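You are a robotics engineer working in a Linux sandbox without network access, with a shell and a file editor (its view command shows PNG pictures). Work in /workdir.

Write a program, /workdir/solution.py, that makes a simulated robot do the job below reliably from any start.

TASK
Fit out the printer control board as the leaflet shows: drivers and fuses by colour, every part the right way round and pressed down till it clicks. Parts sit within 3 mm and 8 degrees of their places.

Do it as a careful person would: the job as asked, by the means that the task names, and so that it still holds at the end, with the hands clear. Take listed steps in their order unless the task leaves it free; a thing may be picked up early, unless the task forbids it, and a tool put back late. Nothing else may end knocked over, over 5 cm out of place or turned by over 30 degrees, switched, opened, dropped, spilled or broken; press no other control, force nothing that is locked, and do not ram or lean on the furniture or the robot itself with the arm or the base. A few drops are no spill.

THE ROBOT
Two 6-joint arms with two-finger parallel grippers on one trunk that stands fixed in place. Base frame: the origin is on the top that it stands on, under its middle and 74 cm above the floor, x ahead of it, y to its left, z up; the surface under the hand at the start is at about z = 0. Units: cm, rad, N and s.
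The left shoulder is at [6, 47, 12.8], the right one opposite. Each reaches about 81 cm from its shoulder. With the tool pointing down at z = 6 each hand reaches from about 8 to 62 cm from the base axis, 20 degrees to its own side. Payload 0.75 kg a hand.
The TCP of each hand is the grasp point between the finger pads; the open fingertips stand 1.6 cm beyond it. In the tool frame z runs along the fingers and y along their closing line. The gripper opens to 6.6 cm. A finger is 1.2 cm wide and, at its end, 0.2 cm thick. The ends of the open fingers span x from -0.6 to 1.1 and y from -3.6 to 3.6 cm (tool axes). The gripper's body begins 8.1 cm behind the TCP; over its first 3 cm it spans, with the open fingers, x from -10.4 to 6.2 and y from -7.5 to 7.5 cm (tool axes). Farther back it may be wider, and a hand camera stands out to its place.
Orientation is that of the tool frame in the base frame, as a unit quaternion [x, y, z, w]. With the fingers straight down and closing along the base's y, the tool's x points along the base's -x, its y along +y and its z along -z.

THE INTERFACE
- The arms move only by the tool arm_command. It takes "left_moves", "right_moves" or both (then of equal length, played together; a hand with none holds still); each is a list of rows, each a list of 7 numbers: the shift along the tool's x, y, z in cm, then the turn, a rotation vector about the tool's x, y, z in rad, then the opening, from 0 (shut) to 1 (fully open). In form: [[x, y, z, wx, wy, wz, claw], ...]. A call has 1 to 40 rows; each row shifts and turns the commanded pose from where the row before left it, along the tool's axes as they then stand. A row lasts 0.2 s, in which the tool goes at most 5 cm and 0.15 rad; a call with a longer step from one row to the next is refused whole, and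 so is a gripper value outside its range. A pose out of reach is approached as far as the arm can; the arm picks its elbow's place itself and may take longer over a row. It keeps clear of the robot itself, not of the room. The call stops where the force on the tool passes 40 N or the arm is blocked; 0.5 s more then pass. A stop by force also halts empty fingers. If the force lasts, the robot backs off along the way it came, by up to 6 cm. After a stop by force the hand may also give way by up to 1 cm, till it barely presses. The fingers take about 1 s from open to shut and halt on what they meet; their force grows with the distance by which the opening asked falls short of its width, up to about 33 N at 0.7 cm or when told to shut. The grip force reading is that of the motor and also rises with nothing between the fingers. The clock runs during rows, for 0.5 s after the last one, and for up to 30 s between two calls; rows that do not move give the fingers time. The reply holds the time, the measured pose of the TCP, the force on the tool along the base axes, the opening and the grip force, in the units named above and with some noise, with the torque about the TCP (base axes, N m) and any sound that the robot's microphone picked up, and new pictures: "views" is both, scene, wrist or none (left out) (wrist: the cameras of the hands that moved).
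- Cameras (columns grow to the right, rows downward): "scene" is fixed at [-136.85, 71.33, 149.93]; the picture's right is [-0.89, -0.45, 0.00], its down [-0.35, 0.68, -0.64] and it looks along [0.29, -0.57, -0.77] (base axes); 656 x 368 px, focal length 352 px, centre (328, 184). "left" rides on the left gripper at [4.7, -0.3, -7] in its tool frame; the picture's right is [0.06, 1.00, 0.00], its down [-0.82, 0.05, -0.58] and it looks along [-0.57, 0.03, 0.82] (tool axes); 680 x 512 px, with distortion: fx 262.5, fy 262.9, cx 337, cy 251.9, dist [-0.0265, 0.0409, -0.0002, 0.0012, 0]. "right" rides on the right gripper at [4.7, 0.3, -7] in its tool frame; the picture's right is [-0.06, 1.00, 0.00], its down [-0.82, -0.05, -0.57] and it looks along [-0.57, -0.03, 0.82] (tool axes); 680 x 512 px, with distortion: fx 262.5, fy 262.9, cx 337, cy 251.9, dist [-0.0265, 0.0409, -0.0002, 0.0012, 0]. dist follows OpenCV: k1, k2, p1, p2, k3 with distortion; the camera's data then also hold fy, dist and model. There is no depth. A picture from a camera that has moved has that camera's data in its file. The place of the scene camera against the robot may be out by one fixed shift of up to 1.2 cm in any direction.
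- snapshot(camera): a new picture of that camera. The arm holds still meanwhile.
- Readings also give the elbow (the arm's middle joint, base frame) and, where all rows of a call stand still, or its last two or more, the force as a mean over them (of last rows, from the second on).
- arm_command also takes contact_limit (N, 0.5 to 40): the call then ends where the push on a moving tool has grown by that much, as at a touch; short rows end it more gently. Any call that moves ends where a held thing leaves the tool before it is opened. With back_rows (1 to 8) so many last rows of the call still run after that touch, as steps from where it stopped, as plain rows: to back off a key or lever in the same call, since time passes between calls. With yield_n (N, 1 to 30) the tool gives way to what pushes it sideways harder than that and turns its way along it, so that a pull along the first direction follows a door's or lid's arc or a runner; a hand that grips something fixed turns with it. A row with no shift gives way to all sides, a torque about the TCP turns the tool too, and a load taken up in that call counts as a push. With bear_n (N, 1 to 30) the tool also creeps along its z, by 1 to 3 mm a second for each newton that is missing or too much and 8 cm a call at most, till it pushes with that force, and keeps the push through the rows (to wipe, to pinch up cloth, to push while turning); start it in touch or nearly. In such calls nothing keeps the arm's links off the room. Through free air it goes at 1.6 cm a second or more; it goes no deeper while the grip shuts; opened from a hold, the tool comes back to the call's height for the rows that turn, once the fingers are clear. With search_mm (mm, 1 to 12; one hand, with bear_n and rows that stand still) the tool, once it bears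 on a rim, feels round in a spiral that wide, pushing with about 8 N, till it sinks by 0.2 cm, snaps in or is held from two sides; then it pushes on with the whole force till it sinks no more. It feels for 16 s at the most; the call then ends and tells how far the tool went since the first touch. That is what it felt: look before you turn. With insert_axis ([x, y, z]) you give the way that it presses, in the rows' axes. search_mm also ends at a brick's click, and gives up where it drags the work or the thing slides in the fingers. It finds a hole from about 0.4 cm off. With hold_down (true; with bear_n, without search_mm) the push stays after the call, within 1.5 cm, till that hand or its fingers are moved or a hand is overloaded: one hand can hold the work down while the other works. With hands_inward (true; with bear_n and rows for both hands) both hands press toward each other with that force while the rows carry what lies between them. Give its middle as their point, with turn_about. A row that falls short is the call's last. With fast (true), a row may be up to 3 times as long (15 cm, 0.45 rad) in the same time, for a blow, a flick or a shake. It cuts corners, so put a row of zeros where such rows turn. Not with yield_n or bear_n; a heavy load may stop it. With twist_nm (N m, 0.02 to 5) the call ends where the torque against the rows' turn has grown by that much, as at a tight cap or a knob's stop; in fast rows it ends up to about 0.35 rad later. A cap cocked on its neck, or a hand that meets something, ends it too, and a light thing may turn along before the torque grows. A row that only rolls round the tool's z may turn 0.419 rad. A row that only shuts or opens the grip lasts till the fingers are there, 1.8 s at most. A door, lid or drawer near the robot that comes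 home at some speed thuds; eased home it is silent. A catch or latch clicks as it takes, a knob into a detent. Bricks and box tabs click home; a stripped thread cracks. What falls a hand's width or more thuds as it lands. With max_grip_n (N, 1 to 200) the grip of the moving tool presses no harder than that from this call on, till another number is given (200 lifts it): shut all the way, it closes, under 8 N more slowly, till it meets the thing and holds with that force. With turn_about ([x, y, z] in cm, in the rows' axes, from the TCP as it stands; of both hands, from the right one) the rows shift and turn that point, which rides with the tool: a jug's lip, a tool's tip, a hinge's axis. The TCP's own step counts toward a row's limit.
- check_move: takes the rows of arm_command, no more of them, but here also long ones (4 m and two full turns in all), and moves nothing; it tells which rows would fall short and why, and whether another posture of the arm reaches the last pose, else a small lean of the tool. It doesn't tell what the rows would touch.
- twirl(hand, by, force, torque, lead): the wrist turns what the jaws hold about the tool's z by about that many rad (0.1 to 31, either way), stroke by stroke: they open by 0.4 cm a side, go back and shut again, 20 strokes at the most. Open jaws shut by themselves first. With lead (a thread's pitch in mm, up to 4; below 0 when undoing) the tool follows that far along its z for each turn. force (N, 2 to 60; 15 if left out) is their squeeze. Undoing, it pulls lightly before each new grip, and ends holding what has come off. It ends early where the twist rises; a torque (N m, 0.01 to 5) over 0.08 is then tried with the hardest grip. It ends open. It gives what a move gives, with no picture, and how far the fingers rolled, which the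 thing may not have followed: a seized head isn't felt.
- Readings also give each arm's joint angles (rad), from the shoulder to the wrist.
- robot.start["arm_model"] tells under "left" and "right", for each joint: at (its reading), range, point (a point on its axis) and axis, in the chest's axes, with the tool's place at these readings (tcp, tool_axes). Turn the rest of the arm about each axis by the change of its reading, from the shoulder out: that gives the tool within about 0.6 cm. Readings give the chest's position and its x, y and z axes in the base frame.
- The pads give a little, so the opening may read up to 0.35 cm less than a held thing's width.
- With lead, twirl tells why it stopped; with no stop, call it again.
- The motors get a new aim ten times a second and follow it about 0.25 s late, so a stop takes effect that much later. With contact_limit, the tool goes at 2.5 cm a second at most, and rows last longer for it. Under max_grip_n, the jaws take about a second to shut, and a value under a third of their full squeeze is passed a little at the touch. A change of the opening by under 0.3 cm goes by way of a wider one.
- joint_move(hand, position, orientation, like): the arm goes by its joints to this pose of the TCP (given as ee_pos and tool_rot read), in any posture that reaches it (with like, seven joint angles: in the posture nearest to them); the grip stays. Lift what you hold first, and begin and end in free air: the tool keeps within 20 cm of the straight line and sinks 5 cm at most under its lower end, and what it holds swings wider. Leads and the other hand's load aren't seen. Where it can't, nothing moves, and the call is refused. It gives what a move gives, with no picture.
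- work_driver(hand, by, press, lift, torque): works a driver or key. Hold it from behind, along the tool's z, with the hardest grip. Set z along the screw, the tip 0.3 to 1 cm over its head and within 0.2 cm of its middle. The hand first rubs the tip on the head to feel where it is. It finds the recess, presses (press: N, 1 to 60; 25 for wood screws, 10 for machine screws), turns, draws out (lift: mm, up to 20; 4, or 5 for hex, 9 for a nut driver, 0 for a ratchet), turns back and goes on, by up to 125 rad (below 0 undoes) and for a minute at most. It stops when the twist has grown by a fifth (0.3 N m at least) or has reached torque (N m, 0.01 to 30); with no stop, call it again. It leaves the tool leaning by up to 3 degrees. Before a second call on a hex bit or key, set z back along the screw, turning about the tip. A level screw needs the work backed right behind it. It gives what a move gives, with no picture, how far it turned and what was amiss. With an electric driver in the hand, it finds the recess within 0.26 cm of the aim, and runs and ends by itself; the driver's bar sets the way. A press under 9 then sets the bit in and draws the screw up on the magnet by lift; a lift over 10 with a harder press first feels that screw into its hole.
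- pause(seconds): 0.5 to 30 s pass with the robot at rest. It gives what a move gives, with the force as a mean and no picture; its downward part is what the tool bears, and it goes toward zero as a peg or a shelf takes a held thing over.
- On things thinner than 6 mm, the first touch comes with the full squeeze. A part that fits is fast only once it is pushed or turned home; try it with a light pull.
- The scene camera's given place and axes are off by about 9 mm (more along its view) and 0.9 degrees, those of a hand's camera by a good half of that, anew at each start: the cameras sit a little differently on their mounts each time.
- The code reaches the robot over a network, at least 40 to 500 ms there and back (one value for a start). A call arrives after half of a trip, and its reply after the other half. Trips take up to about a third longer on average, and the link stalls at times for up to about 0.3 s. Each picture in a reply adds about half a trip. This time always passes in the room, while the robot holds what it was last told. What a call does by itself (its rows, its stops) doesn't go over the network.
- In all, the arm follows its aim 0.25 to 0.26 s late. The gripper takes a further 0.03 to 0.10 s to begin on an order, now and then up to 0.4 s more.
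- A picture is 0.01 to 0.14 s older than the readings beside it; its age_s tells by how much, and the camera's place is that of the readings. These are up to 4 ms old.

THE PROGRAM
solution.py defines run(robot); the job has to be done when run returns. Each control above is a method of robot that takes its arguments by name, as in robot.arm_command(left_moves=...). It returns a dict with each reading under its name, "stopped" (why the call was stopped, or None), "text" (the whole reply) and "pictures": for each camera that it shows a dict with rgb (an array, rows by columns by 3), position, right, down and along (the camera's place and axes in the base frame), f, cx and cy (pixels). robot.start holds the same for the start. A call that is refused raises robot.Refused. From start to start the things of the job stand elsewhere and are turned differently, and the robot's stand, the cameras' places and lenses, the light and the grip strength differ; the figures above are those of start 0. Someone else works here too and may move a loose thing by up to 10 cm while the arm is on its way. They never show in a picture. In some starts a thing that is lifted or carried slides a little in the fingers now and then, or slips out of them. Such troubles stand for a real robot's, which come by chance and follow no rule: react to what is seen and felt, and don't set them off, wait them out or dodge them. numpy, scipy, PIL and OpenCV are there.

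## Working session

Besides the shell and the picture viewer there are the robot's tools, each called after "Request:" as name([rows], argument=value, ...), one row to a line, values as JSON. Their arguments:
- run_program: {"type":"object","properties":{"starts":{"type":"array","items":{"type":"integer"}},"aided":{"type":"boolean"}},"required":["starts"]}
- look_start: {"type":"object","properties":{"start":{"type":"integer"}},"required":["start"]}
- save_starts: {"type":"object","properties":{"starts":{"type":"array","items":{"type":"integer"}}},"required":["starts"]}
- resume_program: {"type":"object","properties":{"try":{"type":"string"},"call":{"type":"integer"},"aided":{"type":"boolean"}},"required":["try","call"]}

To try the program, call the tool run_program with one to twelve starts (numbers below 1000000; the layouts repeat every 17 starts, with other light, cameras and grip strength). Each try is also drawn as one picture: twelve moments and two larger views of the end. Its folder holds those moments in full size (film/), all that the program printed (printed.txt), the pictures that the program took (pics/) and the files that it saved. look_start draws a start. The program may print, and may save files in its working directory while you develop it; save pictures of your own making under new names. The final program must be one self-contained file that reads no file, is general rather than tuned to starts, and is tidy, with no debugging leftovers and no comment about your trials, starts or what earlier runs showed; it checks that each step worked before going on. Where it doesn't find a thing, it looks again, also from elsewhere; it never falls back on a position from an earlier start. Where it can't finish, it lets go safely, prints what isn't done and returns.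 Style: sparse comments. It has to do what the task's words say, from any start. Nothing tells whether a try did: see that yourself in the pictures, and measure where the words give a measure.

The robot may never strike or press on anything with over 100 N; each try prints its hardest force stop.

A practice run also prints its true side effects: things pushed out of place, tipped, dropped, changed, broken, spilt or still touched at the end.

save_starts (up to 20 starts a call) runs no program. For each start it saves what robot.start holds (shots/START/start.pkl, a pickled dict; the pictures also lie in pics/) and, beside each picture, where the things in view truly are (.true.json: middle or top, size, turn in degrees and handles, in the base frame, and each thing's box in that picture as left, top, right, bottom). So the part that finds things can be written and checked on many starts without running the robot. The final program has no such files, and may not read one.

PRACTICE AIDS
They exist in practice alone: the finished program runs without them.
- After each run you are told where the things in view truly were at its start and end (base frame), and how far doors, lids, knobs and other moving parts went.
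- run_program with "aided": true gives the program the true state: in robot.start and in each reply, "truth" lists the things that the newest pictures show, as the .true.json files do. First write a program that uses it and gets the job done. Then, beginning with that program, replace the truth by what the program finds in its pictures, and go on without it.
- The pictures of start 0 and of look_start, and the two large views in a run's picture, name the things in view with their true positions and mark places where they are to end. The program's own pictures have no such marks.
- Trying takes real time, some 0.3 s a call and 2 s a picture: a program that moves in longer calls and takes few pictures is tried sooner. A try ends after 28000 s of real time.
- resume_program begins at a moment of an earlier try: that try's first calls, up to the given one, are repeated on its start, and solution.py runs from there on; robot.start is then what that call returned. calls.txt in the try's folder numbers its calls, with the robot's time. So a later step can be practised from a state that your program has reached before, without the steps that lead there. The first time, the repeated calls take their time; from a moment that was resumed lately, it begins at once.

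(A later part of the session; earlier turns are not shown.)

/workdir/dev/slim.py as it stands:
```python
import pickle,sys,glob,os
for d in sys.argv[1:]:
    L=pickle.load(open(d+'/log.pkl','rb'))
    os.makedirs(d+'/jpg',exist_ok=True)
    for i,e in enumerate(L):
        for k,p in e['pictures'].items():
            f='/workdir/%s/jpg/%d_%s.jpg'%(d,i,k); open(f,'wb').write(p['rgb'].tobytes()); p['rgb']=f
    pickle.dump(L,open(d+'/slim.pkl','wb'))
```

Request:
run_program(starts=[83,84,85,86,87,88,89,90,91,92], aided=true)

```text
start 83: the program ran to its end; ended at 1582 s after 552 calls; force stops 0; side effects: none; picture: runs/040_start83/film.png
truly, at the start (base frame, cm): purple motor driver middle [32.3, 15.5, 1.2], turned 165.0 degrees; red motor driver middle [41.9, -2.6, 0.6], turned 46.0 degrees; yellow motor driver middle [40.4, 6.6, 0.6], turned -66.0 degrees; pink motor driver middle [20.5, 10.2, 0.6], turned -9.0 degrees; brown fuse middle [28.7, -13.4, 1.7], turned -47.0 degrees; red fuse middle [27.2, -26.3, 0.9], turned -84.0 degrees; blue fuse middle [24.0, -10.8, 1.7], turned -102.0 degrees; wide terminal plug middle [36.9, -40.6, 1.2], turned 114.0 degrees; narrow terminal plug middle [45.3, -19.3, 1.2], turned -76.0 degrees; radio module middle [40.6, -15.2, 0.8], turned 126.0 degrees; memory card middle [26.1, 18.6, 2.2], turned -90.0 degrees; memory stick middle [26.1, 13.2, 2.9], turned -90.0 degrees; heat sink middle [38.8, 26.0, 0.8], turned 8.0 degrees; heat sink middle [51.4, 16.0, 0.8], turned 98.0 degrees; driver holder middle [31.7, 16.0, 0.9], turned -90.0 degrees; fuse holder middle [30.1, -24.0, 0.7], turned -97.0 degrees
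truly, at the end (base frame, cm): red motor driver middle [32.1, 0.7, 2.0], turned -90.0 degrees; yellow motor driver middle [32.1, -2.6, 2.0], turned -90.0 degrees; pink motor driver middle [32.1, -5.9, 2.0], turned -90.0 degrees; brown fuse middle [24.9, -4.1, 2.4], turned -91.0 degrees; red fuse middle [24.9, -6.6, 2.4], turned 90.0 degrees; blue fuse middle [24.9, -9.1, 2.5], turned 89.0 degrees; relay middle [25.1, -11.9, 2.9], turned 90.0 degrees; radio module middle [32.3, -10.7, 2.2], turned -90.0 degrees; memory card middle [28.7, -10.4, 3.0], turned -90.0 degrees; memory stick middle [28.4, 4.1, 3.7], turned -90.0 degrees; heat sink middle [32.1, 0.7, 3.1], turned 90.0 degrees; heat sink middle [32.1, 4.0, 3.1], turned -90.0 degrees; heat sink middle [32.1, -5.9, 3.1], turned 90.0 degrees; heat sink middle [32.1, -2.6, 3.1], turned -90.0 degrees; idler gear middle [31.4, 32.5, 0.8], turned -90.0 degrees; small gear middle [30.7, 39.5, 0.8], turned -90.0 degrees
23 board [28.5 -3.4 -90.3] 6
80 helper [-3.7 -0.5 0.5] [-0.0 0.6 -0.8] [-0.2 -0.8 -0.6]
calls 553 pics 165 real 2073 cpu 263

start 84: the program ran to its end; ended at 1374 s after 484 calls; force stops 0; side effects: none; picture: runs/040_start84/film.png
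truly, at the start (base frame, cm): red motor driver middle [31.7, 13.6, 1.2], turned -90.0 degrees; yellow motor driver middle [35.1, 18.0, 1.0], turned -66.0 degrees; pink motor driver middle [35.2, 4.9, 0.6], turned -135.0 degrees; narrow terminal plug middle [35.7, -25.5, 1.8], turned 29.0 degrees; radio module middle [41.7, -15.1, 0.8], turned -153.0 degrees; heat sink middle [35.8, -0.1, 0.8], turned -31.0 degrees; heat sink middle [40.1, -11.1, 0.8], turned 15.0 degrees; heat sink middle [34.5, -8.8, 0.8], turned -117.0 degrees; driver holder middle [26.7, 16.0, 0.9], turned -90.0 degrees; fuse holder middle [29.9, -24.1, 0.7], turned -90.0 degrees; retaining cap middle [33.2, 30.5, 0.8], turned -90.0 degrees; leaflet middle [55.5, -4.2, 13.3], turned -88.0 degrees; idler gear middle [26.4, 32.5, 0.8], turned -90.0 degrees; spur gear middle [33.7, 37.5, 0.6], turned -90.0 degrees; small gear middle [25.7, 39.5, 0.8], turned -90.0 degrees; large gear middle [19.2, 38.0, 0.8], turned -90.0 degrees
truly, at the end (base frame, cm): pink motor driver middle [27.1, -5.9, 2.0], turned -90.0 degrees; brown fuse middle [19.9, -4.1, 2.4], turned 90.0 degrees; red fuse middle [19.9, -6.6, 2.5], turned 90.0 degrees; blue fuse middle [19.9, -9.1, 2.5], turned 90.0 degrees; relay middle [20.1, -11.9, 3.0], turned -90.0 degrees; radio module middle [27.3, -10.7, 2.2], turned -90.0 degrees; memory card middle [23.7, -10.4, 3.0], turned -90.0 degrees; heat sink middle [27.1, -5.9, 3.1], turned 90.0 degrees; idler gear middle [26.4, 32.5, 0.8], turned -90.0 degrees; spur gear middle [33.7, 37.5, 0.6], turned -90.0 degrees; retaining cap middle [33.2, 30.5, 0.8], turned -90.0 degrees; large gear middle [19.2, 38.0, 0.8], turned -90.0 degrees; fuse holder middle [29.9, -24.1, 0.7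], turned -90.0 degrees; spacer middle [38.4, 46.3, 1.2], turned -90.0 degrees; spacer middle [38.4, 51.5, 1.2], turned -90.0 degrees; bearing bridge middle [31.0, 55.3, 1.6], turned -90.0 degrees
23 board [23.0 -3.4 -89.7] 4
107 TROUBLE yellow driver it did not go in
calls 485 pics 154 real 1912 cpu 225

start 85: the program ran to its end; ended at 1543 s after 600 calls; force stops 0; side effects: none; picture: runs/040_start85/film.png
truly, at the start (base frame, cm): purple motor driver middle [31.4, 22.4, 0.6], turned 54.0 degrees; red motor driver middle [42.1, -1.6, 0.6], turned -96.0 degrees; yellow motor driver middle [42.4, 23.0, 0.6], turned 6.0 degrees; pink motor driver middle [30.6, 6.0, 0.6], turned -95.0 degrees; blue fuse middle [27.0, -15.3, 1.7], turned -154.0 degrees; narrow terminal plug middle [40.2, -37.9, 1.2], turned -37.0 degrees; radio module middle [32.3, -34.1, 0.8], turned -179.0 degrees; memory card middle [26.6, 16.8, 2.2], turned -96.0 degrees; memory stick middle [26.0, 11.4, 2.9], turned -96.0 degrees; heat sink middle [42.0, 3.2, 0.8], turned 69.0 degrees; heat sink middle [32.6, -29.9, 0.8], turned 82.0 degrees; heat sink middle [43.7, -32.3, 0.8], turned 65.0 degrees; driver holder middle [31.9, 13.6, 0.9], turned -96.0 degrees; retaining cap middle [38.2, 25.5, 0.8], turned -90.0 degrees; leaflet middle [56.8, 0.8, 13.3], turned -90.0 degrees; drive yoke middle [24.7, 24.8, 1.2], turned -90.0 degrees
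truly, at the end (base frame, cm): purple motor driver middle [32.1, -1.0, 2.0], turned -90.0 degrees; red motor driver middle [32.1, -4.3, 2.0], turned -90.0 degrees; yellow motor driver middle [32.1, -7.6, 2.0], turned -90.0 degrees; pink motor driver middle [32.1, -10.9, 2.0], turned -90.0 degrees; brown fuse middle [24.9, -9.1, 2.4], turned 89.0 degrees; red fuse middle [24.9, -11.6, 2.4], turned -90.0 degrees; blue fuse middle [24.9, -14.1, 2.4], turned -90.0 degrees; wide terminal plug middle [24.7, -1.3, 2.7], turned -90.0 degrees; narrow terminal plug middle [24.7, -5.7, 2.6], turned -90.0 degrees; relay middle [25.1, -16.9, 2.9], turned -90.0 degrees; radio module middle [32.3, -15.7, 2.2], turned -90.0 degrees; memory card middle [28.7, -15.6, 3.1], turned -90.0 degrees; memory stick middle [28.4, -0.9, 3.7], turned -90.0 degrees; heat sink middle [32.1, -4.3, 3.1], turned 90.0 degrees; heat sink middle [32.1, -7.6, 3.1], turned 90.0 degrees; heat sink middle [32.1, -1.0, 3.1], turned -90.0 degrees
23 board [29.2 -8.5 -89.8] 7
343 TROUBLE red fuse the grip was wrong
509 TROUBLE card it has moved
554 TROUBLE card it did not go in
calls 601 pics 177 real 2084 cpu 277

start 86: the program ran to its end; ended at 1869 s after 584 calls; force stops 0; side effects: none; picture: runs/040_start86/film.png
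truly, at the start (base frame, cm): purple motor driver middle [30.5, 22.0, 1.2], turned -93.0 degrees; red motor driver middle [39.2, 16.2, 0.8], turned 68.0 degrees; yellow motor driver middle [38.0, 24.1, 1.2], turned 48.0 degrees; pink motor driver middle [21.4, 7.1, 1.3], turned 77.0 degrees; red fuse middle [22.4, -36.9, 0.3], turned -45.0 degrees; wide terminal plug middle [41.8, -19.2, 1.2], turned -138.0 degrees; narrow terminal plug middle [32.9, -31.0, 0.7], turned -144.0 degrees; relay middle [33.3, -10.2, 0.8], turned 42.0 degrees; radio module middle [29.5, -34.3, 0.8], turned -141.0 degrees; memory card middle [25.3, 22.5, 2.2], turned -93.0 degrees; memory stick middle [25.0, 17.1, 2.9], turned -93.0 degrees; heat sink middle [39.1, 4.2, 0.8], turned -123.0 degrees; fuse holder middle [26.8, -22.9, 0.7], turned -83.0 degrees; driver holder middle [30.8, 19.6, 0.9], turned -93.0 degrees; leaflet middle [55.6, 3.4, 13.3], turned -92.0 degrees; retaining cap middle [33.2, 30.5, 0.8], turned -90.0 degrees
truly, at the end (base frame, cm): purple motor driver middle [27.1, 4.0, 2.0], turned -90.0 degrees; red motor driver middle [27.1, 0.7, 2.0], turned -90.0 degrees; yellow motor driver middle [27.1, -2.6, 2.0], turned -90.0 degrees; pink motor driver middle [27.1, -5.9, 2.0], turned -90.0 degrees; red fuse middle [19.9, -6.6, 2.4], turned 90.0 degrees; blue fuse middle [19.9, -9.1, 2.4], turned -90.0 degrees; relay middle [20.1, -11.9, 2.9], turned -90.0 degrees; radio module middle [27.3, -10.7, 2.2], turned -90.0 degrees; memory card middle [23.7, -10.4, 3.0], turned -90.0 degrees; heat sink middle [27.1, -5.9, 3.1], turned 90.0 degrees; heat sink middle [27.1, 0.7, 3.1], turned -90.0 degrees; heat sink middle [27.1, 4.0, 3.1], turned 88.0 degrees; heat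 sink middle [27.1, -2.6, 3.1], turned -90.0 degrees; idler gear middle [26.4, 32.5, 0.8], turned -90.0 degrees; spur gear middle [33.7, 37.5, 0.6], turned -90.0 degrees; retaining cap middle [33.2, 30.5, 0.8], turned -90.0 degrees
23 board [23.3 -3.6 -89.9] 6
32 STOP stopped in row 4 (left hand): the held thing left the tool; the commanded pose is now the  [2.4 -1.4 1.4]
33 TROUBLE pink driver it is stuck
45 STOP stopped in row 5 (left hand): the held thing left the tool; the commanded pose is now the  [-1.8 4.3 0.2]
46 TROUBLE pink driver it is stuck
263 AGAIN yellow driver
314 TROUBLE heat sink of the pink driver not found
calls 585 pics 212 real 2338 cpu 348

start 87: the program ran to its end; ended at 1497 s after 552 calls; force stops 0; side effects: none; picture: runs/040_start87/film.png
truly, at the start (base frame, cm): purple motor driver middle [24.4, 25.9, 0.6], turned 135.0 degrees; red motor driver middle [38.0, 2.2, 0.6], turned 167.0 degrees; yellow motor driver middle [38.5, 17.6, 0.6], turned 25.0 degrees; pink motor driver middle [26.3, 13.6, 1.2], turned -90.0 degrees; brown fuse middle [25.2, -17.1, 0.9], turned -69.0 degrees; blue fuse middle [25.3, -0.7, 1.7], turned 62.0 degrees; wide terminal plug middle [39.3, -2.1, 1.2], turned -51.0 degrees; relay middle [36.3, -7.2, 1.5], turned 19.0 degrees; radio module middle [26.0, -35.9, 0.8], turned 77.0 degrees; memory card middle [21.1, 18.6, 2.2], turned -90.0 degrees; memory stick middle [21.1, 13.2, 2.9], turned -90.0 degrees; heat sink middle [41.1, 11.2, 0.8], turned 42.0 degrees; heat sink middle [30.7, -32.3, 0.8], turned -65.0 degrees; heat sink middle [33.8, 3.7, 0.8], turned -112.0 degrees; leaflet middle [53.9, -13.8, 13.3], turned -88.0 degrees; fuse holder middle [29.2, -22.3, 0.7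], turned -91.0 degrees
truly, at the end (base frame, cm): purple motor driver middle [27.1, 4.0, 2.0], turned -90.0 degrees; red motor driver middle [27.1, 0.7, 2.0], turned -90.0 degrees; yellow motor driver middle [27.1, -2.6, 2.0], turned -90.0 degrees; pink motor driver middle [27.1, -5.9, 2.0], turned -90.0 degrees; red fuse middle [19.9, -6.6, 2.4], turned 90.0 degrees; blue fuse middle [19.8, -9.1, 2.4], turned 91.0 degrees; relay middle [20.1, -11.9, 3.0], turned 90.0 degrees; radio module middle [27.3, -10.7, 2.2], turned -89.0 degrees; memory card middle [23.7, -10.4, 3.0], turned -90.0 degrees; heat sink middle [27.1, -2.6, 3.1], turned 90.0 degrees; heat sink middle [27.1, 0.7, 3.1], turned 90.0 degrees; heat sink middle [27.1, 4.0, 3.1], turned 90.0 degrees; heat sink middle [27.1, -5.9, 3.1], turned -90.0 degrees; idler gear middle [26.4, 32.5, 0.8], turned -90.0 degrees; small gear middle [25.7, 39.5, 0.8], turned -90.0 degrees; spur gear middle [33.7, 37.5, 0.6], turned -90.0 degrees
23 board [24.3 -3.3 -89.4] 7
46 STOP stopped in row 8 (right hand): the held thing left the tool; the commanded pose is now the [-3.2 -9.0 -2.1]
47 TROUBLE blue fuse it is stuck
142 STOP stopped in row 13 (left hand): the held thing left the tool; the commanded pose is now the [12.1 -15.7 -0.7]
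143 TROUBLE yellow driver stopped in row 13 (left hand): the held thing left the tool;
calls 553 pics 167 real 1974 cpu 228

start 88: the program ran to its end; ended at 1734 s after 605 calls; force stops 0; side effects: none; picture: runs/040_start88/film.png
truly, at the start (base frame, cm): purple motor driver middle [25.8, 19.8, 0.6], turned -11.0 degrees; red motor driver middle [28.9, 10.5, 1.2], turned -109.0 degrees; yellow motor driver middle [33.4, 16.6, 1.0], turned 29.0 degrees; pink motor driver middle [24.8, 4.9, 0.6], turned 103.0 degrees; wide terminal plug middle [31.5, -5.2, 1.4], turned 164.0 degrees; relay middle [35.3, -37.5, 1.5], turned 151.0 degrees; radio module middle [43.2, -20.2, 0.8], turned -126.0 degrees; heat sink middle [42.1, 14.6, 0.8], turned -5.0 degrees; heat sink middle [36.2, -8.9, 0.8], turned -165.0 degrees; heat sink middle [35.2, -0.3, 0.8], turned -120.0 degrees; heat sink middle [44.5, -30.9, 0.8], turned -77.0 degrees; driver holder middle [26.7, 11.0, 0.9], turned -90.0 degrees; fuse holder middle [26.7, -28.3, 0.7], turned -90.0 degrees; retaining cap middle [33.2, 25.5, 0.8], turned -90.0 degrees; leaflet middle [57.7, -12.2, 13.3], turned -90.0 degrees; idler gear middle [26.4, 27.5, 0.8], turned -90.0 degrees
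truly, at the end (base frame, cm): red motor driver middle [27.1, -4.3, 2.0], turned -90.0 degrees; yellow motor driver middle [27.1, -7.6, 2.0], turned -90.0 degrees; pink motor driver middle [27.1, -10.9, 2.0], turned -90.0 degrees; radio module middle [27.3, -15.7, 2.2], turned -89.0 degrees; memory card middle [23.7, -15.5, 3.0], turned -90.0 degrees; heat sink middle [27.1, -1.0, 3.1], turned 90.0 degrees; heat sink middle [27.1, -4.3, 3.1], turned -90.0 degrees; heat sink middle [27.1, -10.9, 3.1], turned 90.0 degrees; heat sink middle [27.1, -7.6, 3.1], turned -90.0 degrees; small gear middle [25.7, 34.5, 0.8], turned -90.0 degrees; large gear middle [19.2, 33.0, 0.8], turned -90.0 degrees; fuse holder middle [26.7, -28.3, 0.7], turned -90.0 degrees; idler gear middle [26.4, 27.5, 0.8], turned -90.0 degrees; spur gear middle [33.7, 32.5, 0.6], turned -90.0 degrees; drive yoke middle [19.7, 24.8, 1.2], turned -90.0 degrees; retaining cap middle [33.2, 25.5, 0.8], turned -90.0 degrees
23 board [24.3 -8.8 -90.3] 6
224 TROUBLE heat sink of the pink driver not found
312 TROUBLE brown fuse it did not go in
341 TROUBLE brown fuse it did not go in
calls 606 pics 212 real 2306 cpu 363

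start 89: the program ran to its end; ended at 1243 s after 504 calls; force stops 0; side effects: none; picture: runs/040_start89/film.png
truly, at the start (base frame, cm): purple motor driver middle [25.9, 24.8, 0.6], turned -91.0 degrees; red motor driver middle [41.1, 0.1, 0.6], turned 87.0 degrees; yellow motor driver middle [36.2, 25.2, 0.6], turned 41.0 degrees; pink motor driver middle [31.3, 13.6, 1.2], turned -90.0 degrees; wide terminal plug middle [41.5, -11.2, 1.2], turned 60.0 degrees; narrow terminal plug middle [36.1, -35.0, 1.2], turned 5.0 degrees; radio module middle [27.6, -17.1, 0.8], turned -87.0 degrees; memory card middle [26.1, 18.6, 2.2], turned -90.0 degrees; memory stick middle [26.1, 13.2, 2.9], turned -90.0 degrees; heat sink middle [43.1, 22.0, 0.8], turned -41.0 degrees; heat sink middle [44.3, 13.1, 0.8], turned 82.0 degrees; retaining cap middle [38.2, 30.5, 0.8], turned -90.0 degrees; driver holder middle [31.7, 16.0, 0.9], turned -90.0 degrees; idler gear middle [31.4, 32.5, 0.8], turned -90.0 degrees; drive yoke middle [24.7, 29.8, 1.2], turned -90.0 degrees; fuse holder middle [31.7, -23.3, 0.7], turned -90.0 degrees
truly, at the end (base frame, cm): red motor driver middle [32.1, 0.7, 2.0], turned -90.0 degrees; yellow motor driver middle [32.1, -2.6, 2.0], turned -90.0 degrees; pink motor driver middle [32.1, -5.9, 2.0], turned -89.0 degrees; brown fuse middle [24.9, -4.1, 2.4], turned 90.0 degrees; red fuse middle [24.8, -6.6, 2.4], turned 90.0 degrees; blue fuse middle [24.9, -9.1, 2.4], turned 90.0 degrees; wide terminal plug middle [24.7, 3.7, 2.7], turned -90.0 degrees; narrow terminal plug middle [24.7, -0.7, 2.6], turned -90.0 degrees; relay middle [25.1, -11.9, 2.9], turned 90.0 degrees; radio module middle [32.3, -10.7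, 2.2], turned -90.0 degrees; memory card middle [28.7, -10.5, 3.0], turned -90.0 degrees; memory stick middle [28.4, 4.1, 3.7], turned -89.0 degrees; heat sink middle [32.1, -2.6, 3.1], turned -90.0 degrees; heat sink middle [32.1, 4.0, 3.1], turned 90.0 degrees; heat sink middle [32.1, -5.9, 3.1], turned 91.0 degrees; heat sink middle [32.1, 0.7, 3.1], turned 90.0 degrees
23 board [28.9 -3.6 -90.1] 6
99 TROUBLE pink driver the grip was wrong
301 TROUBLE wide plug it has moved
459 TROUBLE card it did not go in
calls 505 pics 163 real 1792 cpu 203

start 90: the program ran to its end; ended at 1567 s after 606 calls; force stops 2, the hardest at 40 N; side effects: none; picture: runs/040_start90/film.png
truly, at the start (base frame, cm): purple motor driver middle [26.0, 18.4, 1.2], turned -49.0 degrees; red motor driver middle [46.4, 1.1, 0.6], turned 74.0 degrees; yellow motor driver middle [43.7, 16.8, 0.6], turned -1.0 degrees; pink motor driver middle [30.3, 9.8, 0.6], turned 20.0 degrees; brown fuse middle [18.0, -5.0, 0.3], turned 66.0 degrees; blue fuse middle [26.7, -9.6, 1.7], turned 115.0 degrees; wide terminal plug middle [45.9, -22.6, 1.2], turned -45.0 degrees; narrow terminal plug middle [26.8, -38.3, 1.2], turned -48.0 degrees; relay middle [22.7, -6.1, 2.1], turned 167.0 degrees; radio module middle [28.7, 0.6, 1.5], turned -30.0 degrees; memory card middle [19.3, 20.0, 2.2], turned -86.0 degrees; memory stick middle [19.7, 14.6, 2.9], turned -86.0 degrees; heat sink middle [45.6, -7.4, 0.8], turned -71.0 degrees; heat sink middle [42.0, 2.2, 0.8], turned -11.0 degrees; heat sink middle [38.6, -6.4, 0.8], turned -19.0 degrees; fuse holder middle [31.7, -23.3, 0.7], turned -90.0 degrees
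truly, at the end (base frame, cm): yellow motor driver middle [32.1, -2.6, 2.0], turned -90.0 degrees; pink motor driver middle [32.1, -5.9, 2.0], turned -90.0 degrees; brown fuse middle [24.8, -4.1, 2.4], turned -90.0 degrees; red fuse middle [24.9, -6.6, 2.4], turned 91.0 degrees; blue fuse middle [24.9, -9.1, 2.4], turned -91.0 degrees; wide terminal plug middle [24.7, 3.7, 2.6], turned -90.0 degrees; narrow terminal plug middle [24.7, -0.7, 2.6], turned -90.0 degrees; relay middle [25.1, -11.9, 3.0], turned 90.0 degrees; radio module middle [32.3, -10.7, 2.2], turned -90.0 degrees; memory card middle [28.7, -10.4, 3.0], turned -90.0 degrees; memory stick middle [28.4, 4.1, 3.7], turned -89.0 degrees; heat sink middle [32.1, -5.9, 3.1], turned -90.0 degrees; heat sink middle [32.1, 0.7, 3.1], turned 90.0 degrees; heat sink middle [32.1, 4.0, 3.1], turned -91.0 degrees; heat sink middle [32.1, -2.6, 3.1], turned -90.0 degrees; idler gear middle [31.4, 32.5, 0.8], turned -90.0 degrees
23 board [28.8 -3.2 -88.7] 6
41 STOP stopped in row 2 (left hand): the force on the tool passed its limit at 40 N (the readings [-0.3 0.9 0.2]
42 TROUBLE radio it is stuck
62 STOP stopped in row 3 (left hand): the force on the tool passed its limit at 40 N (the readings [-6.4 13.7 0.3]
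63 TROUBLE radio it is stuck
calls 607 pics 170 real 2062 cpu 219

start 91: the program ran to its end; ended at 1252 s after 516 calls; force stops 0; side effects: none; picture: runs/040_start91/film.png
truly, at the start (base frame, cm): purple motor driver middle [34.0, 7.1, 1.2], turned -132.0 degrees; red motor driver middle [39.9, -8.7, 0.6], turned -142.0 degrees; yellow motor driver middle [37.5, 11.8, 1.2], turned 91.0 degrees; pink motor driver middle [29.5, 2.9, 0.8], turned -122.0 degrees; brown fuse middle [21.5, -37.8, 0.3], turned -165.0 degrees; red fuse middle [37.0, -42.7, 0.3], turned -92.0 degrees; wide terminal plug middle [44.0, -23.8, 1.2], turned -1.0 degrees; narrow terminal plug middle [45.0, -6.9, 1.2], turned 59.0 degrees; relay middle [41.1, -15.4, 1.5], turned -53.0 degrees; radio module middle [31.1, -20.9, 0.8], turned -126.0 degrees; memory card middle [26.5, 14.7, 2.2], turned -92.0 degrees; memory stick middle [26.3, 9.3, 2.9], turned -92.0 degrees; heat sink middle [43.5, 8.9, 0.8], turned 14.0 degrees; driver holder middle [32.0, 11.9, 0.9], turned -92.0 degrees; fuse holder middle [31.7, -28.3, 0.7], turned -90.0 degrees; retaining cap middle [38.2, 25.5, 0.8], turned -90.0 degrees
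truly, at the end (base frame, cm): purple motor driver middle [32.1, -1.0, 2.0], turned -90.0 degrees; red motor driver middle [32.1, -4.3, 2.0], turned -90.0 degrees; yellow motor driver middle [32.1, -7.6, 2.0], turned -90.0 degrees; pink motor driver middle [32.1, -10.9, 2.0], turned -90.0 degrees; brown fuse middle [24.9, -9.1, 2.4], turned 89.0 degrees; red fuse middle [24.9, -11.6, 2.4], turned 90.0 degrees; blue fuse middle [24.9, -14.1, 2.6], turned 90.0 degrees; relay middle [25.1, -16.9, 2.9], turned 90.0 degrees; radio module middle [32.3, -15.7, 2.2], turned -90.0 degrees; memory card middle [28.7, -15.6, 3.2], turned -90.0 degrees; memory stick middle [28.4, -0.9, 3.7], turned -90.0 degrees; heat sink middle [32.1, -4.3, 3.1], turned -90.0 degrees; heat sink middle [32.1, -7.6, 3.1], turned -90.0 degrees; heat sink middle [32.1, -1.0, 3.1], turned 90.0 degrees; heat sink middle [32.1, -10.9, 3.1], turned 90.0 degrees; large gear middle [24.2, 33.0, 0.8], turned -90.0 degrees
23 board [28.8 -8.3 -89.8] 6
118 TROUBLE pink driver the grip was wrong
481 TROUBLE card it did not go in
calls 517 pics 165 real 1815 cpu 203

start 92: the program ran to its end; ended at 1369 s after 489 calls; force stops 0; side effects: none; picture: runs/040_start92/film.png
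truly, at the start (base frame, cm): red motor driver middle [24.2, 13.8, 0.9], turned -127.0 degrees; yellow motor driver middle [36.9, 24.8, 0.6], turned 24.0 degrees; wide terminal plug middle [5.8, -11.3, 1.2], turned 140.0 degrees; narrow terminal plug middle [38.5, -33.6, 1.2], turned 129.0 degrees; relay middle [30.1, -35.0, 1.5], turned 165.0 degrees; heat sink middle [38.8, 2.6, 0.8], turned -33.0 degrees; heat sink middle [41.1, -15.3, 0.8], turned 77.0 degrees; heat sink middle [40.6, -3.0, 0.8], turned -168.0 degrees; heat sink middle [41.1, -25.6, 0.8], turned 58.0 degrees; leaflet middle [55.5, -8.7, 13.3], turned -93.0 degrees; fuse holder middle [26.7, -23.3, 0.7], turned -90.0 degrees; driver holder middle [17.1, 18.9, 0.9], turned -110.0 degrees; retaining cap middle [33.2, 30.5, 0.8], turned -90.0 degrees; idler gear middle [26.4, 32.5, 0.8], turned -90.0 degrees; spur gear middle [33.7, 37.5, 0.6], turned -90.0 degrees; small gear middle [25.7, 39.5, 0.8], turned -90.0 degrees
truly, at the end (base frame, cm): purple motor driver middle [27.1, 4.0, 2.0], turned -90.0 degrees; red motor driver middle [27.1, 0.7, 2.0], turned -90.0 degrees; yellow motor driver middle [27.1, -2.6, 2.0], turned -90.0 degrees; pink motor driver middle [27.1, -5.9, 2.0], turned -90.0 degrees; red fuse middle [19.9, -6.6, 2.4], turned 90.0 degrees; blue fuse middle [19.9, -9.1, 2.4], turned 89.0 degrees; relay middle [20.1, -11.9, 3.0], turned -90.0 degrees; radio module middle [27.3, -10.7, 2.2], turned -91.0 degrees; memory card middle [23.7, -10.4, 3.0], turned -90.0 degrees; heat sink middle [27.1, 0.7, 3.1], turned 90.0 degrees; heat sink middle [27.1, -5.9, 3.1], turned -90.0 degrees; heat sink middle [27.1, 4.0, 3.1], turned 91.0 degrees; heat sink middle [27.1, -2.6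, 3.1], turned 90.0 degrees; idler gear middle [26.4, 32.5, 0.8], turned -90.0 degrees; small gear middle [25.7, 39.5, 0.8], turned -90.0 degrees; spur gear middle [33.7, 37.5, 0.6], turned -90.0 degrees
23 board [23.6 -3.8 -89.8] 6
calls 490 pics 154 real 1935 cpu 233
```

```bash
cd /workdir; for d in runs/040*; do ./py dev/slim.py $d; done >/dev/null; ./py dev/summ.py 040 | cut -c1-220
```

```text
== 040_start83 L 15
  25 brown fuse   E2.8 slide3.3 g1
  45 blue fuse    E2.3 E2.2 slide4.0 g0
  72 purpleD      E2.9 g1 E2.9 plan4.0 g0 d1/-3 * p11 OK
 122 redD         E2.9 plan3.9 g1 d1/-1 * p11 OK
 143 yellowD      E2.9 plan3.5 g2 d1/-2 p11 p17 p23 p29 E2.4 * home OK
 174 pinkD        E2.9 plan4.0 g1 d0/-1 * p11 E2.5 OK
 197 sink purpleD E2.9 plan2.1 g0 d0/-4 * home OK
 220 sink redD    E2.9 plan2.4 g1 d0/-2 E3.7 * r home OK
 249 sink yellowD E2.9 plan2.3 g0 d0/-3 E3.7 * home OK
 277 sink pinkD   E2.9 plan3.5 g1 d1/-2 * home OK
 302 radio        E1.7 E2.5 plan3.5 g1 d1/-2 p11 * p17 E3.2 OK
 325 brown fuse   E2.5 stage3.1 g0 E2.9 plan6.3 g1 d1/-3 p11 * p17 OK
 361 red fuse     E2.9 stage4.0 g0 E2.9 plan6.2 g2 d1/-5 p11 * p17 OK
 401 blue fuse    E2.9 stage3.1 g1 E2.9 plan6.2 g1 d1/-4 p11 * p17 OK
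 436 wide plug    E2.6 plan2.3 g1 d0/-5 p11 p17 * p23 OK
 459 narrow plug  E2.7 plan2.1 g1 d1/-6 p11 * p17 OK
 482 relay        E2.9 plan2.2 g1 d1/-4 p11 p17 * p23 OK
 505 stick        E3.7 plan2.1 g1 d1/-8 p11 * p17 OK
 527 card         E2.8 plan3.3 g1 d1/-7 p11 * p17 OK
final radio module z2.2 T2;
== 040_start84 L 16
  25 relay        E2.9 slide1.9 g1
  47 purpleD      E2.9 plan2.9 g1 d1/-1 * p11 OK
  67 redD         E3.7 plan3.0 g2 d0/-2 * p11 E3.2 OK
  89 yellowD      E2.9 plan3.9 g1 d1/-1 p11 p17 p23 p29 TROUBLE(not go in) E2.9 plan3.1 g1 d1/-3 * p11 E2.6 OK
 140 pinkD        E2.9 plan3.7 g0 d1/-3 * p11 E2.9 OK
 162 sink purpleD E2.9 plan2.4 g1 d0/-2 * r home OK
 188 sink redD    E2.7 stage2.7 g3 E2.9 plan2.3 g1 d0/-5 d0/-3 * r home OK
 236 sink yellowD E2.7 plan2.3 g1 d1/-3 * home OK
 259 sink pinkD   E2.9 plan2.2 g1 d0/-3 * r home OK
 284 radio        E2.9 plan3.5 g1 d1/-2 p11 * p17 E3.7 OK
 307 brown fuse   E2.9 plan6.8 g2 d2/-4 p11 * p17 OK
 329 red fuse     E2.9 plan6.4 g2 d1/-3 * p11 E3.1 OK
 351 blue fuse    E2.9 plan6.2 g0 d2/-4 * p11 OK
 372 wide plug    E2.6 plan2.2 g0 d1/-6 p11 * p17 OK
 393 narrow plug  E2.5 plan2.1 g1 d1/-5 p11 * p17 OK
 415 relay        E2.9 plan2.1 g2 d1/-4 p11 * p17 OK
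 436 stick        E3.7 plan2.1 g0 d1/-8 p11 p17 * p23 OK
 459 card         E3.4 plan2.9 g1 d1/-8 p11 * p17 OK
final radio module z2.2 T2;
== 040_start85 L 0
  25 blue fuse    E2.9 slide3.7 g1
  62 purpleD      E2.9 plan3.2 g1 d0/-2 * p11 OK
  81 redD         E2.9 plan4.0 g1 d0/-2 * p11 E3.0 OK
 107 yellowD      E2.9 plan4.5 g1 d1/-1 * p11 OK
 127 pinkD        E2.9 stage6.8 g2 E2.4 plan6.6 g2 d1/-1 p11 p17 p23 p29 E2.9 * home OK
 177 sink purpleD E2.9 plan2.2 g2 d0/-3 * home OK
 201 sink redD    E2.9 plan3.1 g2 d0/-3 * home OK
 227 sink yellowD E2.9 plan2.8 g0 d0/-3 * home OK
 252 sink pinkD   E2.9 plan2.2 g1 d1/-2 * r home OK
 276 radio        E2.9 plan3.5 g0 d2/-2 p11 * p17 OK
 297 brown fuse   E2.5 E2.9 stage3.3 g2 E2.9 plan6.2 g2 d0/-2 p11 * p17 E3.2 OK
 336 red fuse     E2.9 plan6.6 g2 TROUBLE(grip was wrong) E2.9 plan7.4 g2 d0/-5 p11 * p17 OK
 367 blue fuse    E2.9 stage3.1 g1 E2.9 plan6.4 g2 d1/-4 p11 * p17 OK
 404 wide plug    E2.6 plan2.1 g1 d1/-6 p11 * p17 E2.6 OK
 427 narrow plug  E2.7 plan2.0 g1 d1/-6 p11 * p17 OK
 447 relay        E2.9 plan2.0 g1 d0/-3 p11 * p17 OK
 468 stick        E3.7 plan2.3 g1 d2/-11 d2/-11 d1/-8 p11 * p17 OK
 506 card         E2.6 plan4.4 TROUBLE(it has moved) E2.6 plan4.4 g0 d3/-10 d2/-10 p11 p17 p23 d1/-10 p11 p17 p23 TROUBLE(not go in) E2.9 E2.9 stage5.6 g2 E1.9 plan8.4 g1 d0/-7 p11 * p17 OK
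final red fuse z2.4 T2;
== 040_start86 L 1
  26 pinkD        E2.9 slide3.5 g1 STOP TROUBLE(it is stuck) E2.9 slide3.6 g1 STOP TROUBLE(it is stuck) E2.9 E2.9
  53 purpleD      E3.7 plan3.0 g1 d0/-2 * p11 OK
  72 redD         E2.9 plan3.9 g2 d0/-2 p11 p17 p23 p29 E2.6 * home OK
 102 yellowD      E2.9 plan3.2 g2 d0/-3 * p11 E2.6 OK
 124 pinkD        E2.8 stage9.6 g2 E2.8 plan6.8 g1 d1/-5 p11 p17 * p23 OK
 164 sink purpleD E2.9 plan2.7 g1 d3/-3 d0/-3 * home OK
 195 sink redD    E-2.5 E0.0 E2.9 plan2.4 g1 d1/-2 * r home OK
 226 sink yellowD E0.5 E-2.6 E2.9 plan2.2 g1 d2/-4 d1/-2 * POP home OK
 263 yellowD      AGAIN * p11
 279 sink pinkD   E-0.5 E-2.5 E-2.2 E2.5 E2.0 E1.7 E0.7 TROUBLE(driver not found) E2.9 plan2.6 g3 d1/-3 * home OK
 341 radio        E2.9 E2.9 plan3.5 g1 d2/-2 p11 * p17 E3.3 OK
 370 brown fuse   E2.9 plan6.6 g2 d2/-4 p11 * p17 OK
 395 red fuse     E2.9 plan6.4 g2 d2/-4 d2/-4 p11 * p17 E3.0 OK
 425 blue fuse    E2.8 plan6.4 g1 d0/-5 p11 * p17 E2.8 OK
 449 wide plug    E2.7 plan2.2 g1 d1/-5 p11 p17 * p23 OK
 469 narrow plug  E2.6 stage4.8 g2 E2.5 plan2.1 g2 d1/-4 p11 * p17 OK
 503 relay        E2.9 stage2.7 g1 E2.9 plan5.0 g2 d0/-6 p11 * p17 OK
 539 stick        E3.7 plan2.1 g2 d1/-8 p11 p17 * p23 OK
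 560 card         E3.2 plan2.9 g1 d0/-8 p11 * p17 OK
final radio module z2.2 T2;
== 040_start87 L 2
  25 blue fuse    E2.9 slide4.6 g1 STOP TROUBLE(it is stuck) E2.5 E2.5 slide3.0 g1
  94 purpleD      E2.9 plan2.9 g2 d0/-2 * p11 E3.1 OK
 114 redD         E2.9 plan3.3 g2 d0/-1 * p11 OK
 135 yellowD      E2.9 plan3.1 g1 STOP TROUBLE(left the tool;) E-2.4 E2.8 stage4.4 g1 E2.8 plan6.6 g1 d0/-0 p11 p17 p23 p29 E2.8 * home OK
 205 pinkD        E3.7 plan3.7 g1 d3/-3 d1/-1 * p11 OK
 233 sink purpleD E2.9 plan2.5 g1 d0/-3 * r home OK
 258 sink redD    E2.9 plan2.3 g1 d1/-3 * r home OK
 283 sink yellowD E2.9 plan2.4 g1 d1/-2 * home OK
 307 sink pinkD   E2.9 plan2.9 g1 d0/-2 * home OK
 330 radio        E2.7 plan3.5 g1 d1/-4 p11 * p17 OK
 350 brown fuse   E2.4 plan7.5 g1 d1/-4 p11 * p17 E3.2 OK
 374 red fuse     E2.9 plan6.4 g1 * d0/-2 p11 OK
 395 blue fuse    E2.9 stage3.1 g0 E2.9 plan6.3 g1 d1/-5 p11 * p17 E3.0 OK
 437 wide plug    E2.6 plan2.5 g2 d1/-7 p11 p17 * p23 E2.7 OK
 462 narrow plug  E2.6 plan3.0 g1 d1/-6 p11 * p17 OK
 485 relay        E2.9 plan2.2 g1 d0/-4 p11 * p17 OK
 507 stick        E3.7 plan2.1 g1 d1/-10 p11 * p17 OK
 529 card         E3.1 plan3.0 g1 d0/-9 p11 * p17 OK
final wide plug z2.7 T3; radio module z2.2 T3;
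== 040_start88 L 3
  26 purpleD      E2.9 plan3.1 g1 d0/-2 * p11 OK
  46 redD         E2.9 plan3.4 g0 d0/-3 * p11 OK
  66 yellowD      E2.9 plan4.6 g1 d1/-1 * p11 OK
  85 pinkD        E2.9 plan3.4 g2 d1/-1 * p11 E2.6 OK
 109 sink purpleD E2.9 plan2.3 g1 d0/-4 * home OK
 132 sink redD    E0.2 E-2.0 E2.9 plan2.2 g0 d0/-4 * home OK
 163 sink yellowD E-1.9 E-0.1 E2.9 plan2.2 g1 d1/-3 * r home OK
 193 sink pinkD   E-2.4 E-0.8 E-1.5 E1.5 E1.4 E1.2 TROUBLE(driver not found) E2.9 plan2.3 g0 d1/-2 * home OK
 250 radio        E2.9 plan3.5 g1 d1/-1 p11 * p17 OK
 271 brown fuse   E0.6 E2.6 E2.9 stage3.6 g1 E2.8 plan6.3 g3 d0/0 p11 p17 p23 TROUBLE(not go in) E2.9 plan6.7 g1 d0/-1 p11 p17 p23 p29 TROUBLE(not go in) E2.9 plan6.3 g3 d1/-5 p11 * p17 OK
 375 red fuse     E2.9 stage4.4 g1 E2.9 plan6.3 g1 d1/-5 p11 * p17 OK
 410 blue fuse    E2.9 stage3.4 g1 E2.9 plan6.2 g1 d1/-4 p11 * p17 E2.9 OK
 448 wide plug    E2.6 slide1.3 g1 E2.6 plan2.1 g0 d1/-5 p11 p17 * p23 OK
 488 narrow plug  E2.3 E2.3 E2.2 stage2.7 g0 E2.4 E2.3 E2.3 plan5.3 g1 d1/-6 p11 p17 p23 * p29 OK
 532 relay        E2.9 plan2.1 g1 d1/-4 p11 * p17 OK
 552 stick        E3.7 plan2.2 g1 d1/-9 p11 * p17 OK
 573 card         E3.3 plan3.6 g1 d0/-7 p11 p17 * p23 E1.6 E1.7 E2.0 E1.9 OK
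final radio module z2.2 T4;
== 040_start89 L 4
  26 purpleD      E2.9 plan3.0 g1 d2/-4 * p11 E3.2 OK
  49 redD         E2.9 plan4.4 g1 * d0/-2 p11 E2.5 OK
  73 yellowD      E2.9 plan3.4 g2 d1/-2 * p11 E2.5 OK
  93 pinkD        E3.7 plan4.3 g0 TROUBLE(grip was wrong) E3.7 plan4.4 g1 * d1/-0 p11 OK
 120 sink purpleD E2.7 plan2.1 g1 d0/-2 * home OK
 144 sink redD    E2.9 plan2.4 g1 d1/-4 * home OK
 167 sink yellowD E2.9 plan2.3 g1 d0/-2 * r home OK
 191 sink pinkD   E2.9 plan2.3 g1 d0/-3 * home OK
 215 radio        E2.9 plan3.6 g1 d1/-2 p11 * p17 OK
 236 brown fuse   E2.9 plan6.4 g2 d1/-4 p11 * p17 OK
 255 red fuse     E2.9 plan6.3 g1 d0/-4 p11 * p17 OK
 276 blue fuse    E2.9 plan6.2 g1 d1/-4 p11 * p17 OK
 298 wide plug    E2.6 plan2.4 TROUBLE(it has moved) E-0.7 E2.6 plan2.3 g2 d1/-5 p11 * p17 OK
 335 narrow plug  E2.7 plan2.1 g1 d3/-7 d0/-6 p11 * p17 OK
 364 relay        E2.9 plan2.3 g1 d0/-4 p11 * p17 OK
 389 stick        E3.7 plan2.1 g1 d1/-9 p11 * p17 OK
 410 card         E3.0 plan3.4 g1 d1/-10 p11 p17 p23 d1/-10 p11 p17 p23 d1/-10 p11 p17 p23 TROUBLE(not go in) E2.9 E2.9 stage4.1 g1 E2.8 plan7.6 g2 d1/-8 p11 * p17 OK
final radio module z2.2 T2;
== 040_start90 L 5
  25 radio        E2.9 slide4.1 g1 STOP TROUBLE(it is stuck) E2.9 slide4.2 g2 STOP TROUBLE(it is stuck) E2.9 slide5.5 g1
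 114 blue fuse    E2.2
 116 relay        E2.9 slide2.1 g2
 142 purpleD      E2.9 plan3.0 g0 d1/-1 * p11 OK
 160 redD         E2.9 plan4.6 g2 d0/-1 p11 p17 p23 p29 E3.4 * p11 home OK
 192 yellowD      E2.9 plan3.4 g2 d1/-5 * p11 OK
 211 pinkD        E2.9 plan4.2 g1 d1/-0 p11 p17 p23 p29 E2.9 * home OK
 243 sink purpleD E2.9 plan2.9 g2 d1/-4 * home OK
 268 sink redD    E2.9 plan2.8 g1 d1/-2 * r home OK
 292 sink yellowD E-2.9 E-1.5 E-2.4 E2.9 plan2.3 g0 d0/-3 * home OK
 328 sink pinkD   E2.9 plan2.6 g1 d0/-2 * r home OK
 352 radio        E2.9 plan3.5 g1 d1/-2 p11 * p17 OK
 374 brown fuse   E2.9 plan6.6 g1 d1/-4 p11 * p17 E3.2 OK
 399 red fuse     E2.9 plan6.8 g3 d1/-4 p11 * p17 OK
 418 blue fuse    E2.8 slide4.0 g1 E2.9 stage3.7 g1 E2.9 plan6.2 g3 d0/-3 p11 * p17 OK
 496 wide plug    E2.7 plan2.3 g3 d1/-5 p11 p17 * p23 OK
 517 narrow plug  E2.7 plan2.1 g1 d1/-5 p11 * p17 OK
 538 relay        E2.9 plan2.3 g1 d1/-4 p11 * p17 OK
 560 stick        E3.7 plan2.1 g0 d0/-9 p11 * p17 OK
 581 card         E3.2 plan3.4 g1 d0/-9 p11 * p17 OK
final brown fuse z2.4 T2; red fuse z2.4 T2;
== 040_start91 L 6
  25 pinkD        E2.9
  28 purpleD      E2.9 plan3.3 g2 * d0/-0 p11 OK
  49 redD         E2.9 plan3.1 g1 d1/-1 * p11 OK
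  68 yellowD      E2.9 plan4.5 g1 d0/-3 * p11 OK
  88 pinkD        E2.9 plan5.0 g2 d0/-2 p11 p17 p23 * p29 POP E2.8 plan3.0 g2 TROUBLE(grip was wrong) E2.9 plan3.0 * g1 POP d1/-4 * p11 E3.2 OK
 144 sink purpleD E2.9 plan2.4 g3 d1/-1 * home OK
 168 sink redD    E2.9 plan2.3 g1 d1/-3 * home OK
 193 sink yellowD E2.9 plan2.2 g1 d1/-2 * home OK
 216 sink pinkD   E2.9 plan2.3 g2 d0/-3 * r home OK
 243 radio        E0.6 E2.4 plan4.4 g0 d0/-3 p11 * p17 OK
 266 brown fuse   E2.9 stage3.2 g1 E2.9 plan6.3 g2 d1/-4 p11 * p17 OK
 302 red fuse     E2.9 plan6.2 g1 d1/-4 p11 * p17 OK
 324 blue fuse    E2.9 plan6.0 g2 d1/-3 * p11 E3.2 OK
 346 wide plug    E2.6 plan2.1 g1 d1/-6 p11 * p17 E2.6 OK
 367 narrow plug  E2.7 plan2.6 g1 d0/-5 p11 * p17 OK
 390 relay        E2.9 plan2.1 g1 d1/-5 p11 p17 * p23 OK
 412 stick        E3.7 plan2.3 g1 d0/-7 p11 * p17 OK
 432 card         E2.6 plan4.2 g3 d2/-9 p11 p17 p23 d1/-9 p11 p17 p23 d1/-9 p11 p17 p23 TROUBLE(not go in) E2.9 E2.9 plan2.1 g0 d1/-8 p11 * p17 OK
final blue fuse z2.6 T2;
== 040_start92 L 7
  25 blue fuse    E2.9 slide5.1 g1
  55 purpleD      E3.6 plan3.0 g1 d0/-2 * p11 E3.0 OK
  76 redD         E2.9 plan3.7 g1 * d0/-1 p11 E2.5 OK
  97 yellowD      E2.9 plan3.1 g1 d3/-6 d2/-6 d0/-1 * p11 OK
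 130 pinkD        E2.7 plan4.1 g1 * d0/-0 p11 OK
 150 sink purpleD E2.9 plan2.6 g1 d1/-2 * home OK
 174 sink redD    E2.9 plan2.6 g2 d0/-3 * r home OK
 201 sink yellowD E2.9 plan2.2 g1 d0/-3 * home OK
 225 sink pinkD   E2.9 plan2.2 g1 * d0/-3 OK
 243 radio        E2.9 plan3.5 g1 * d0/-2 p11 OK
 262 brown fuse   E1.6 E2.3 stage3.3 g2 E2.9 plan6.4 g2 d1/-3 p11 * p17 OK
 302 red fuse     E2.8 stage3.4 g2 E2.9 plan6.4 g2 d0/-3 p11 * p17 OK
 341 blue fuse    E2.9 stage3.4 g2 E2.9 plan6.2 g1 d1/-4 p11 * p17 E2.7 OK
 379 wide plug    E2.6 plan2.3 g1 d1/-6 p11 * p17 OK
 402 narrow plug  E2.6 plan2.1 g0 d1/-5 p11 * p17 OK
 422 relay        E2.9 plan2.1 g1 d1/-4 p11 * p17 OK
 444 stick        E3.7 plan2.1 g1 d1/-8 p11 * p17 OK
 465 card         E2.7 plan3.0 g1 d1/-9 p11 * p17 OK
final 
```

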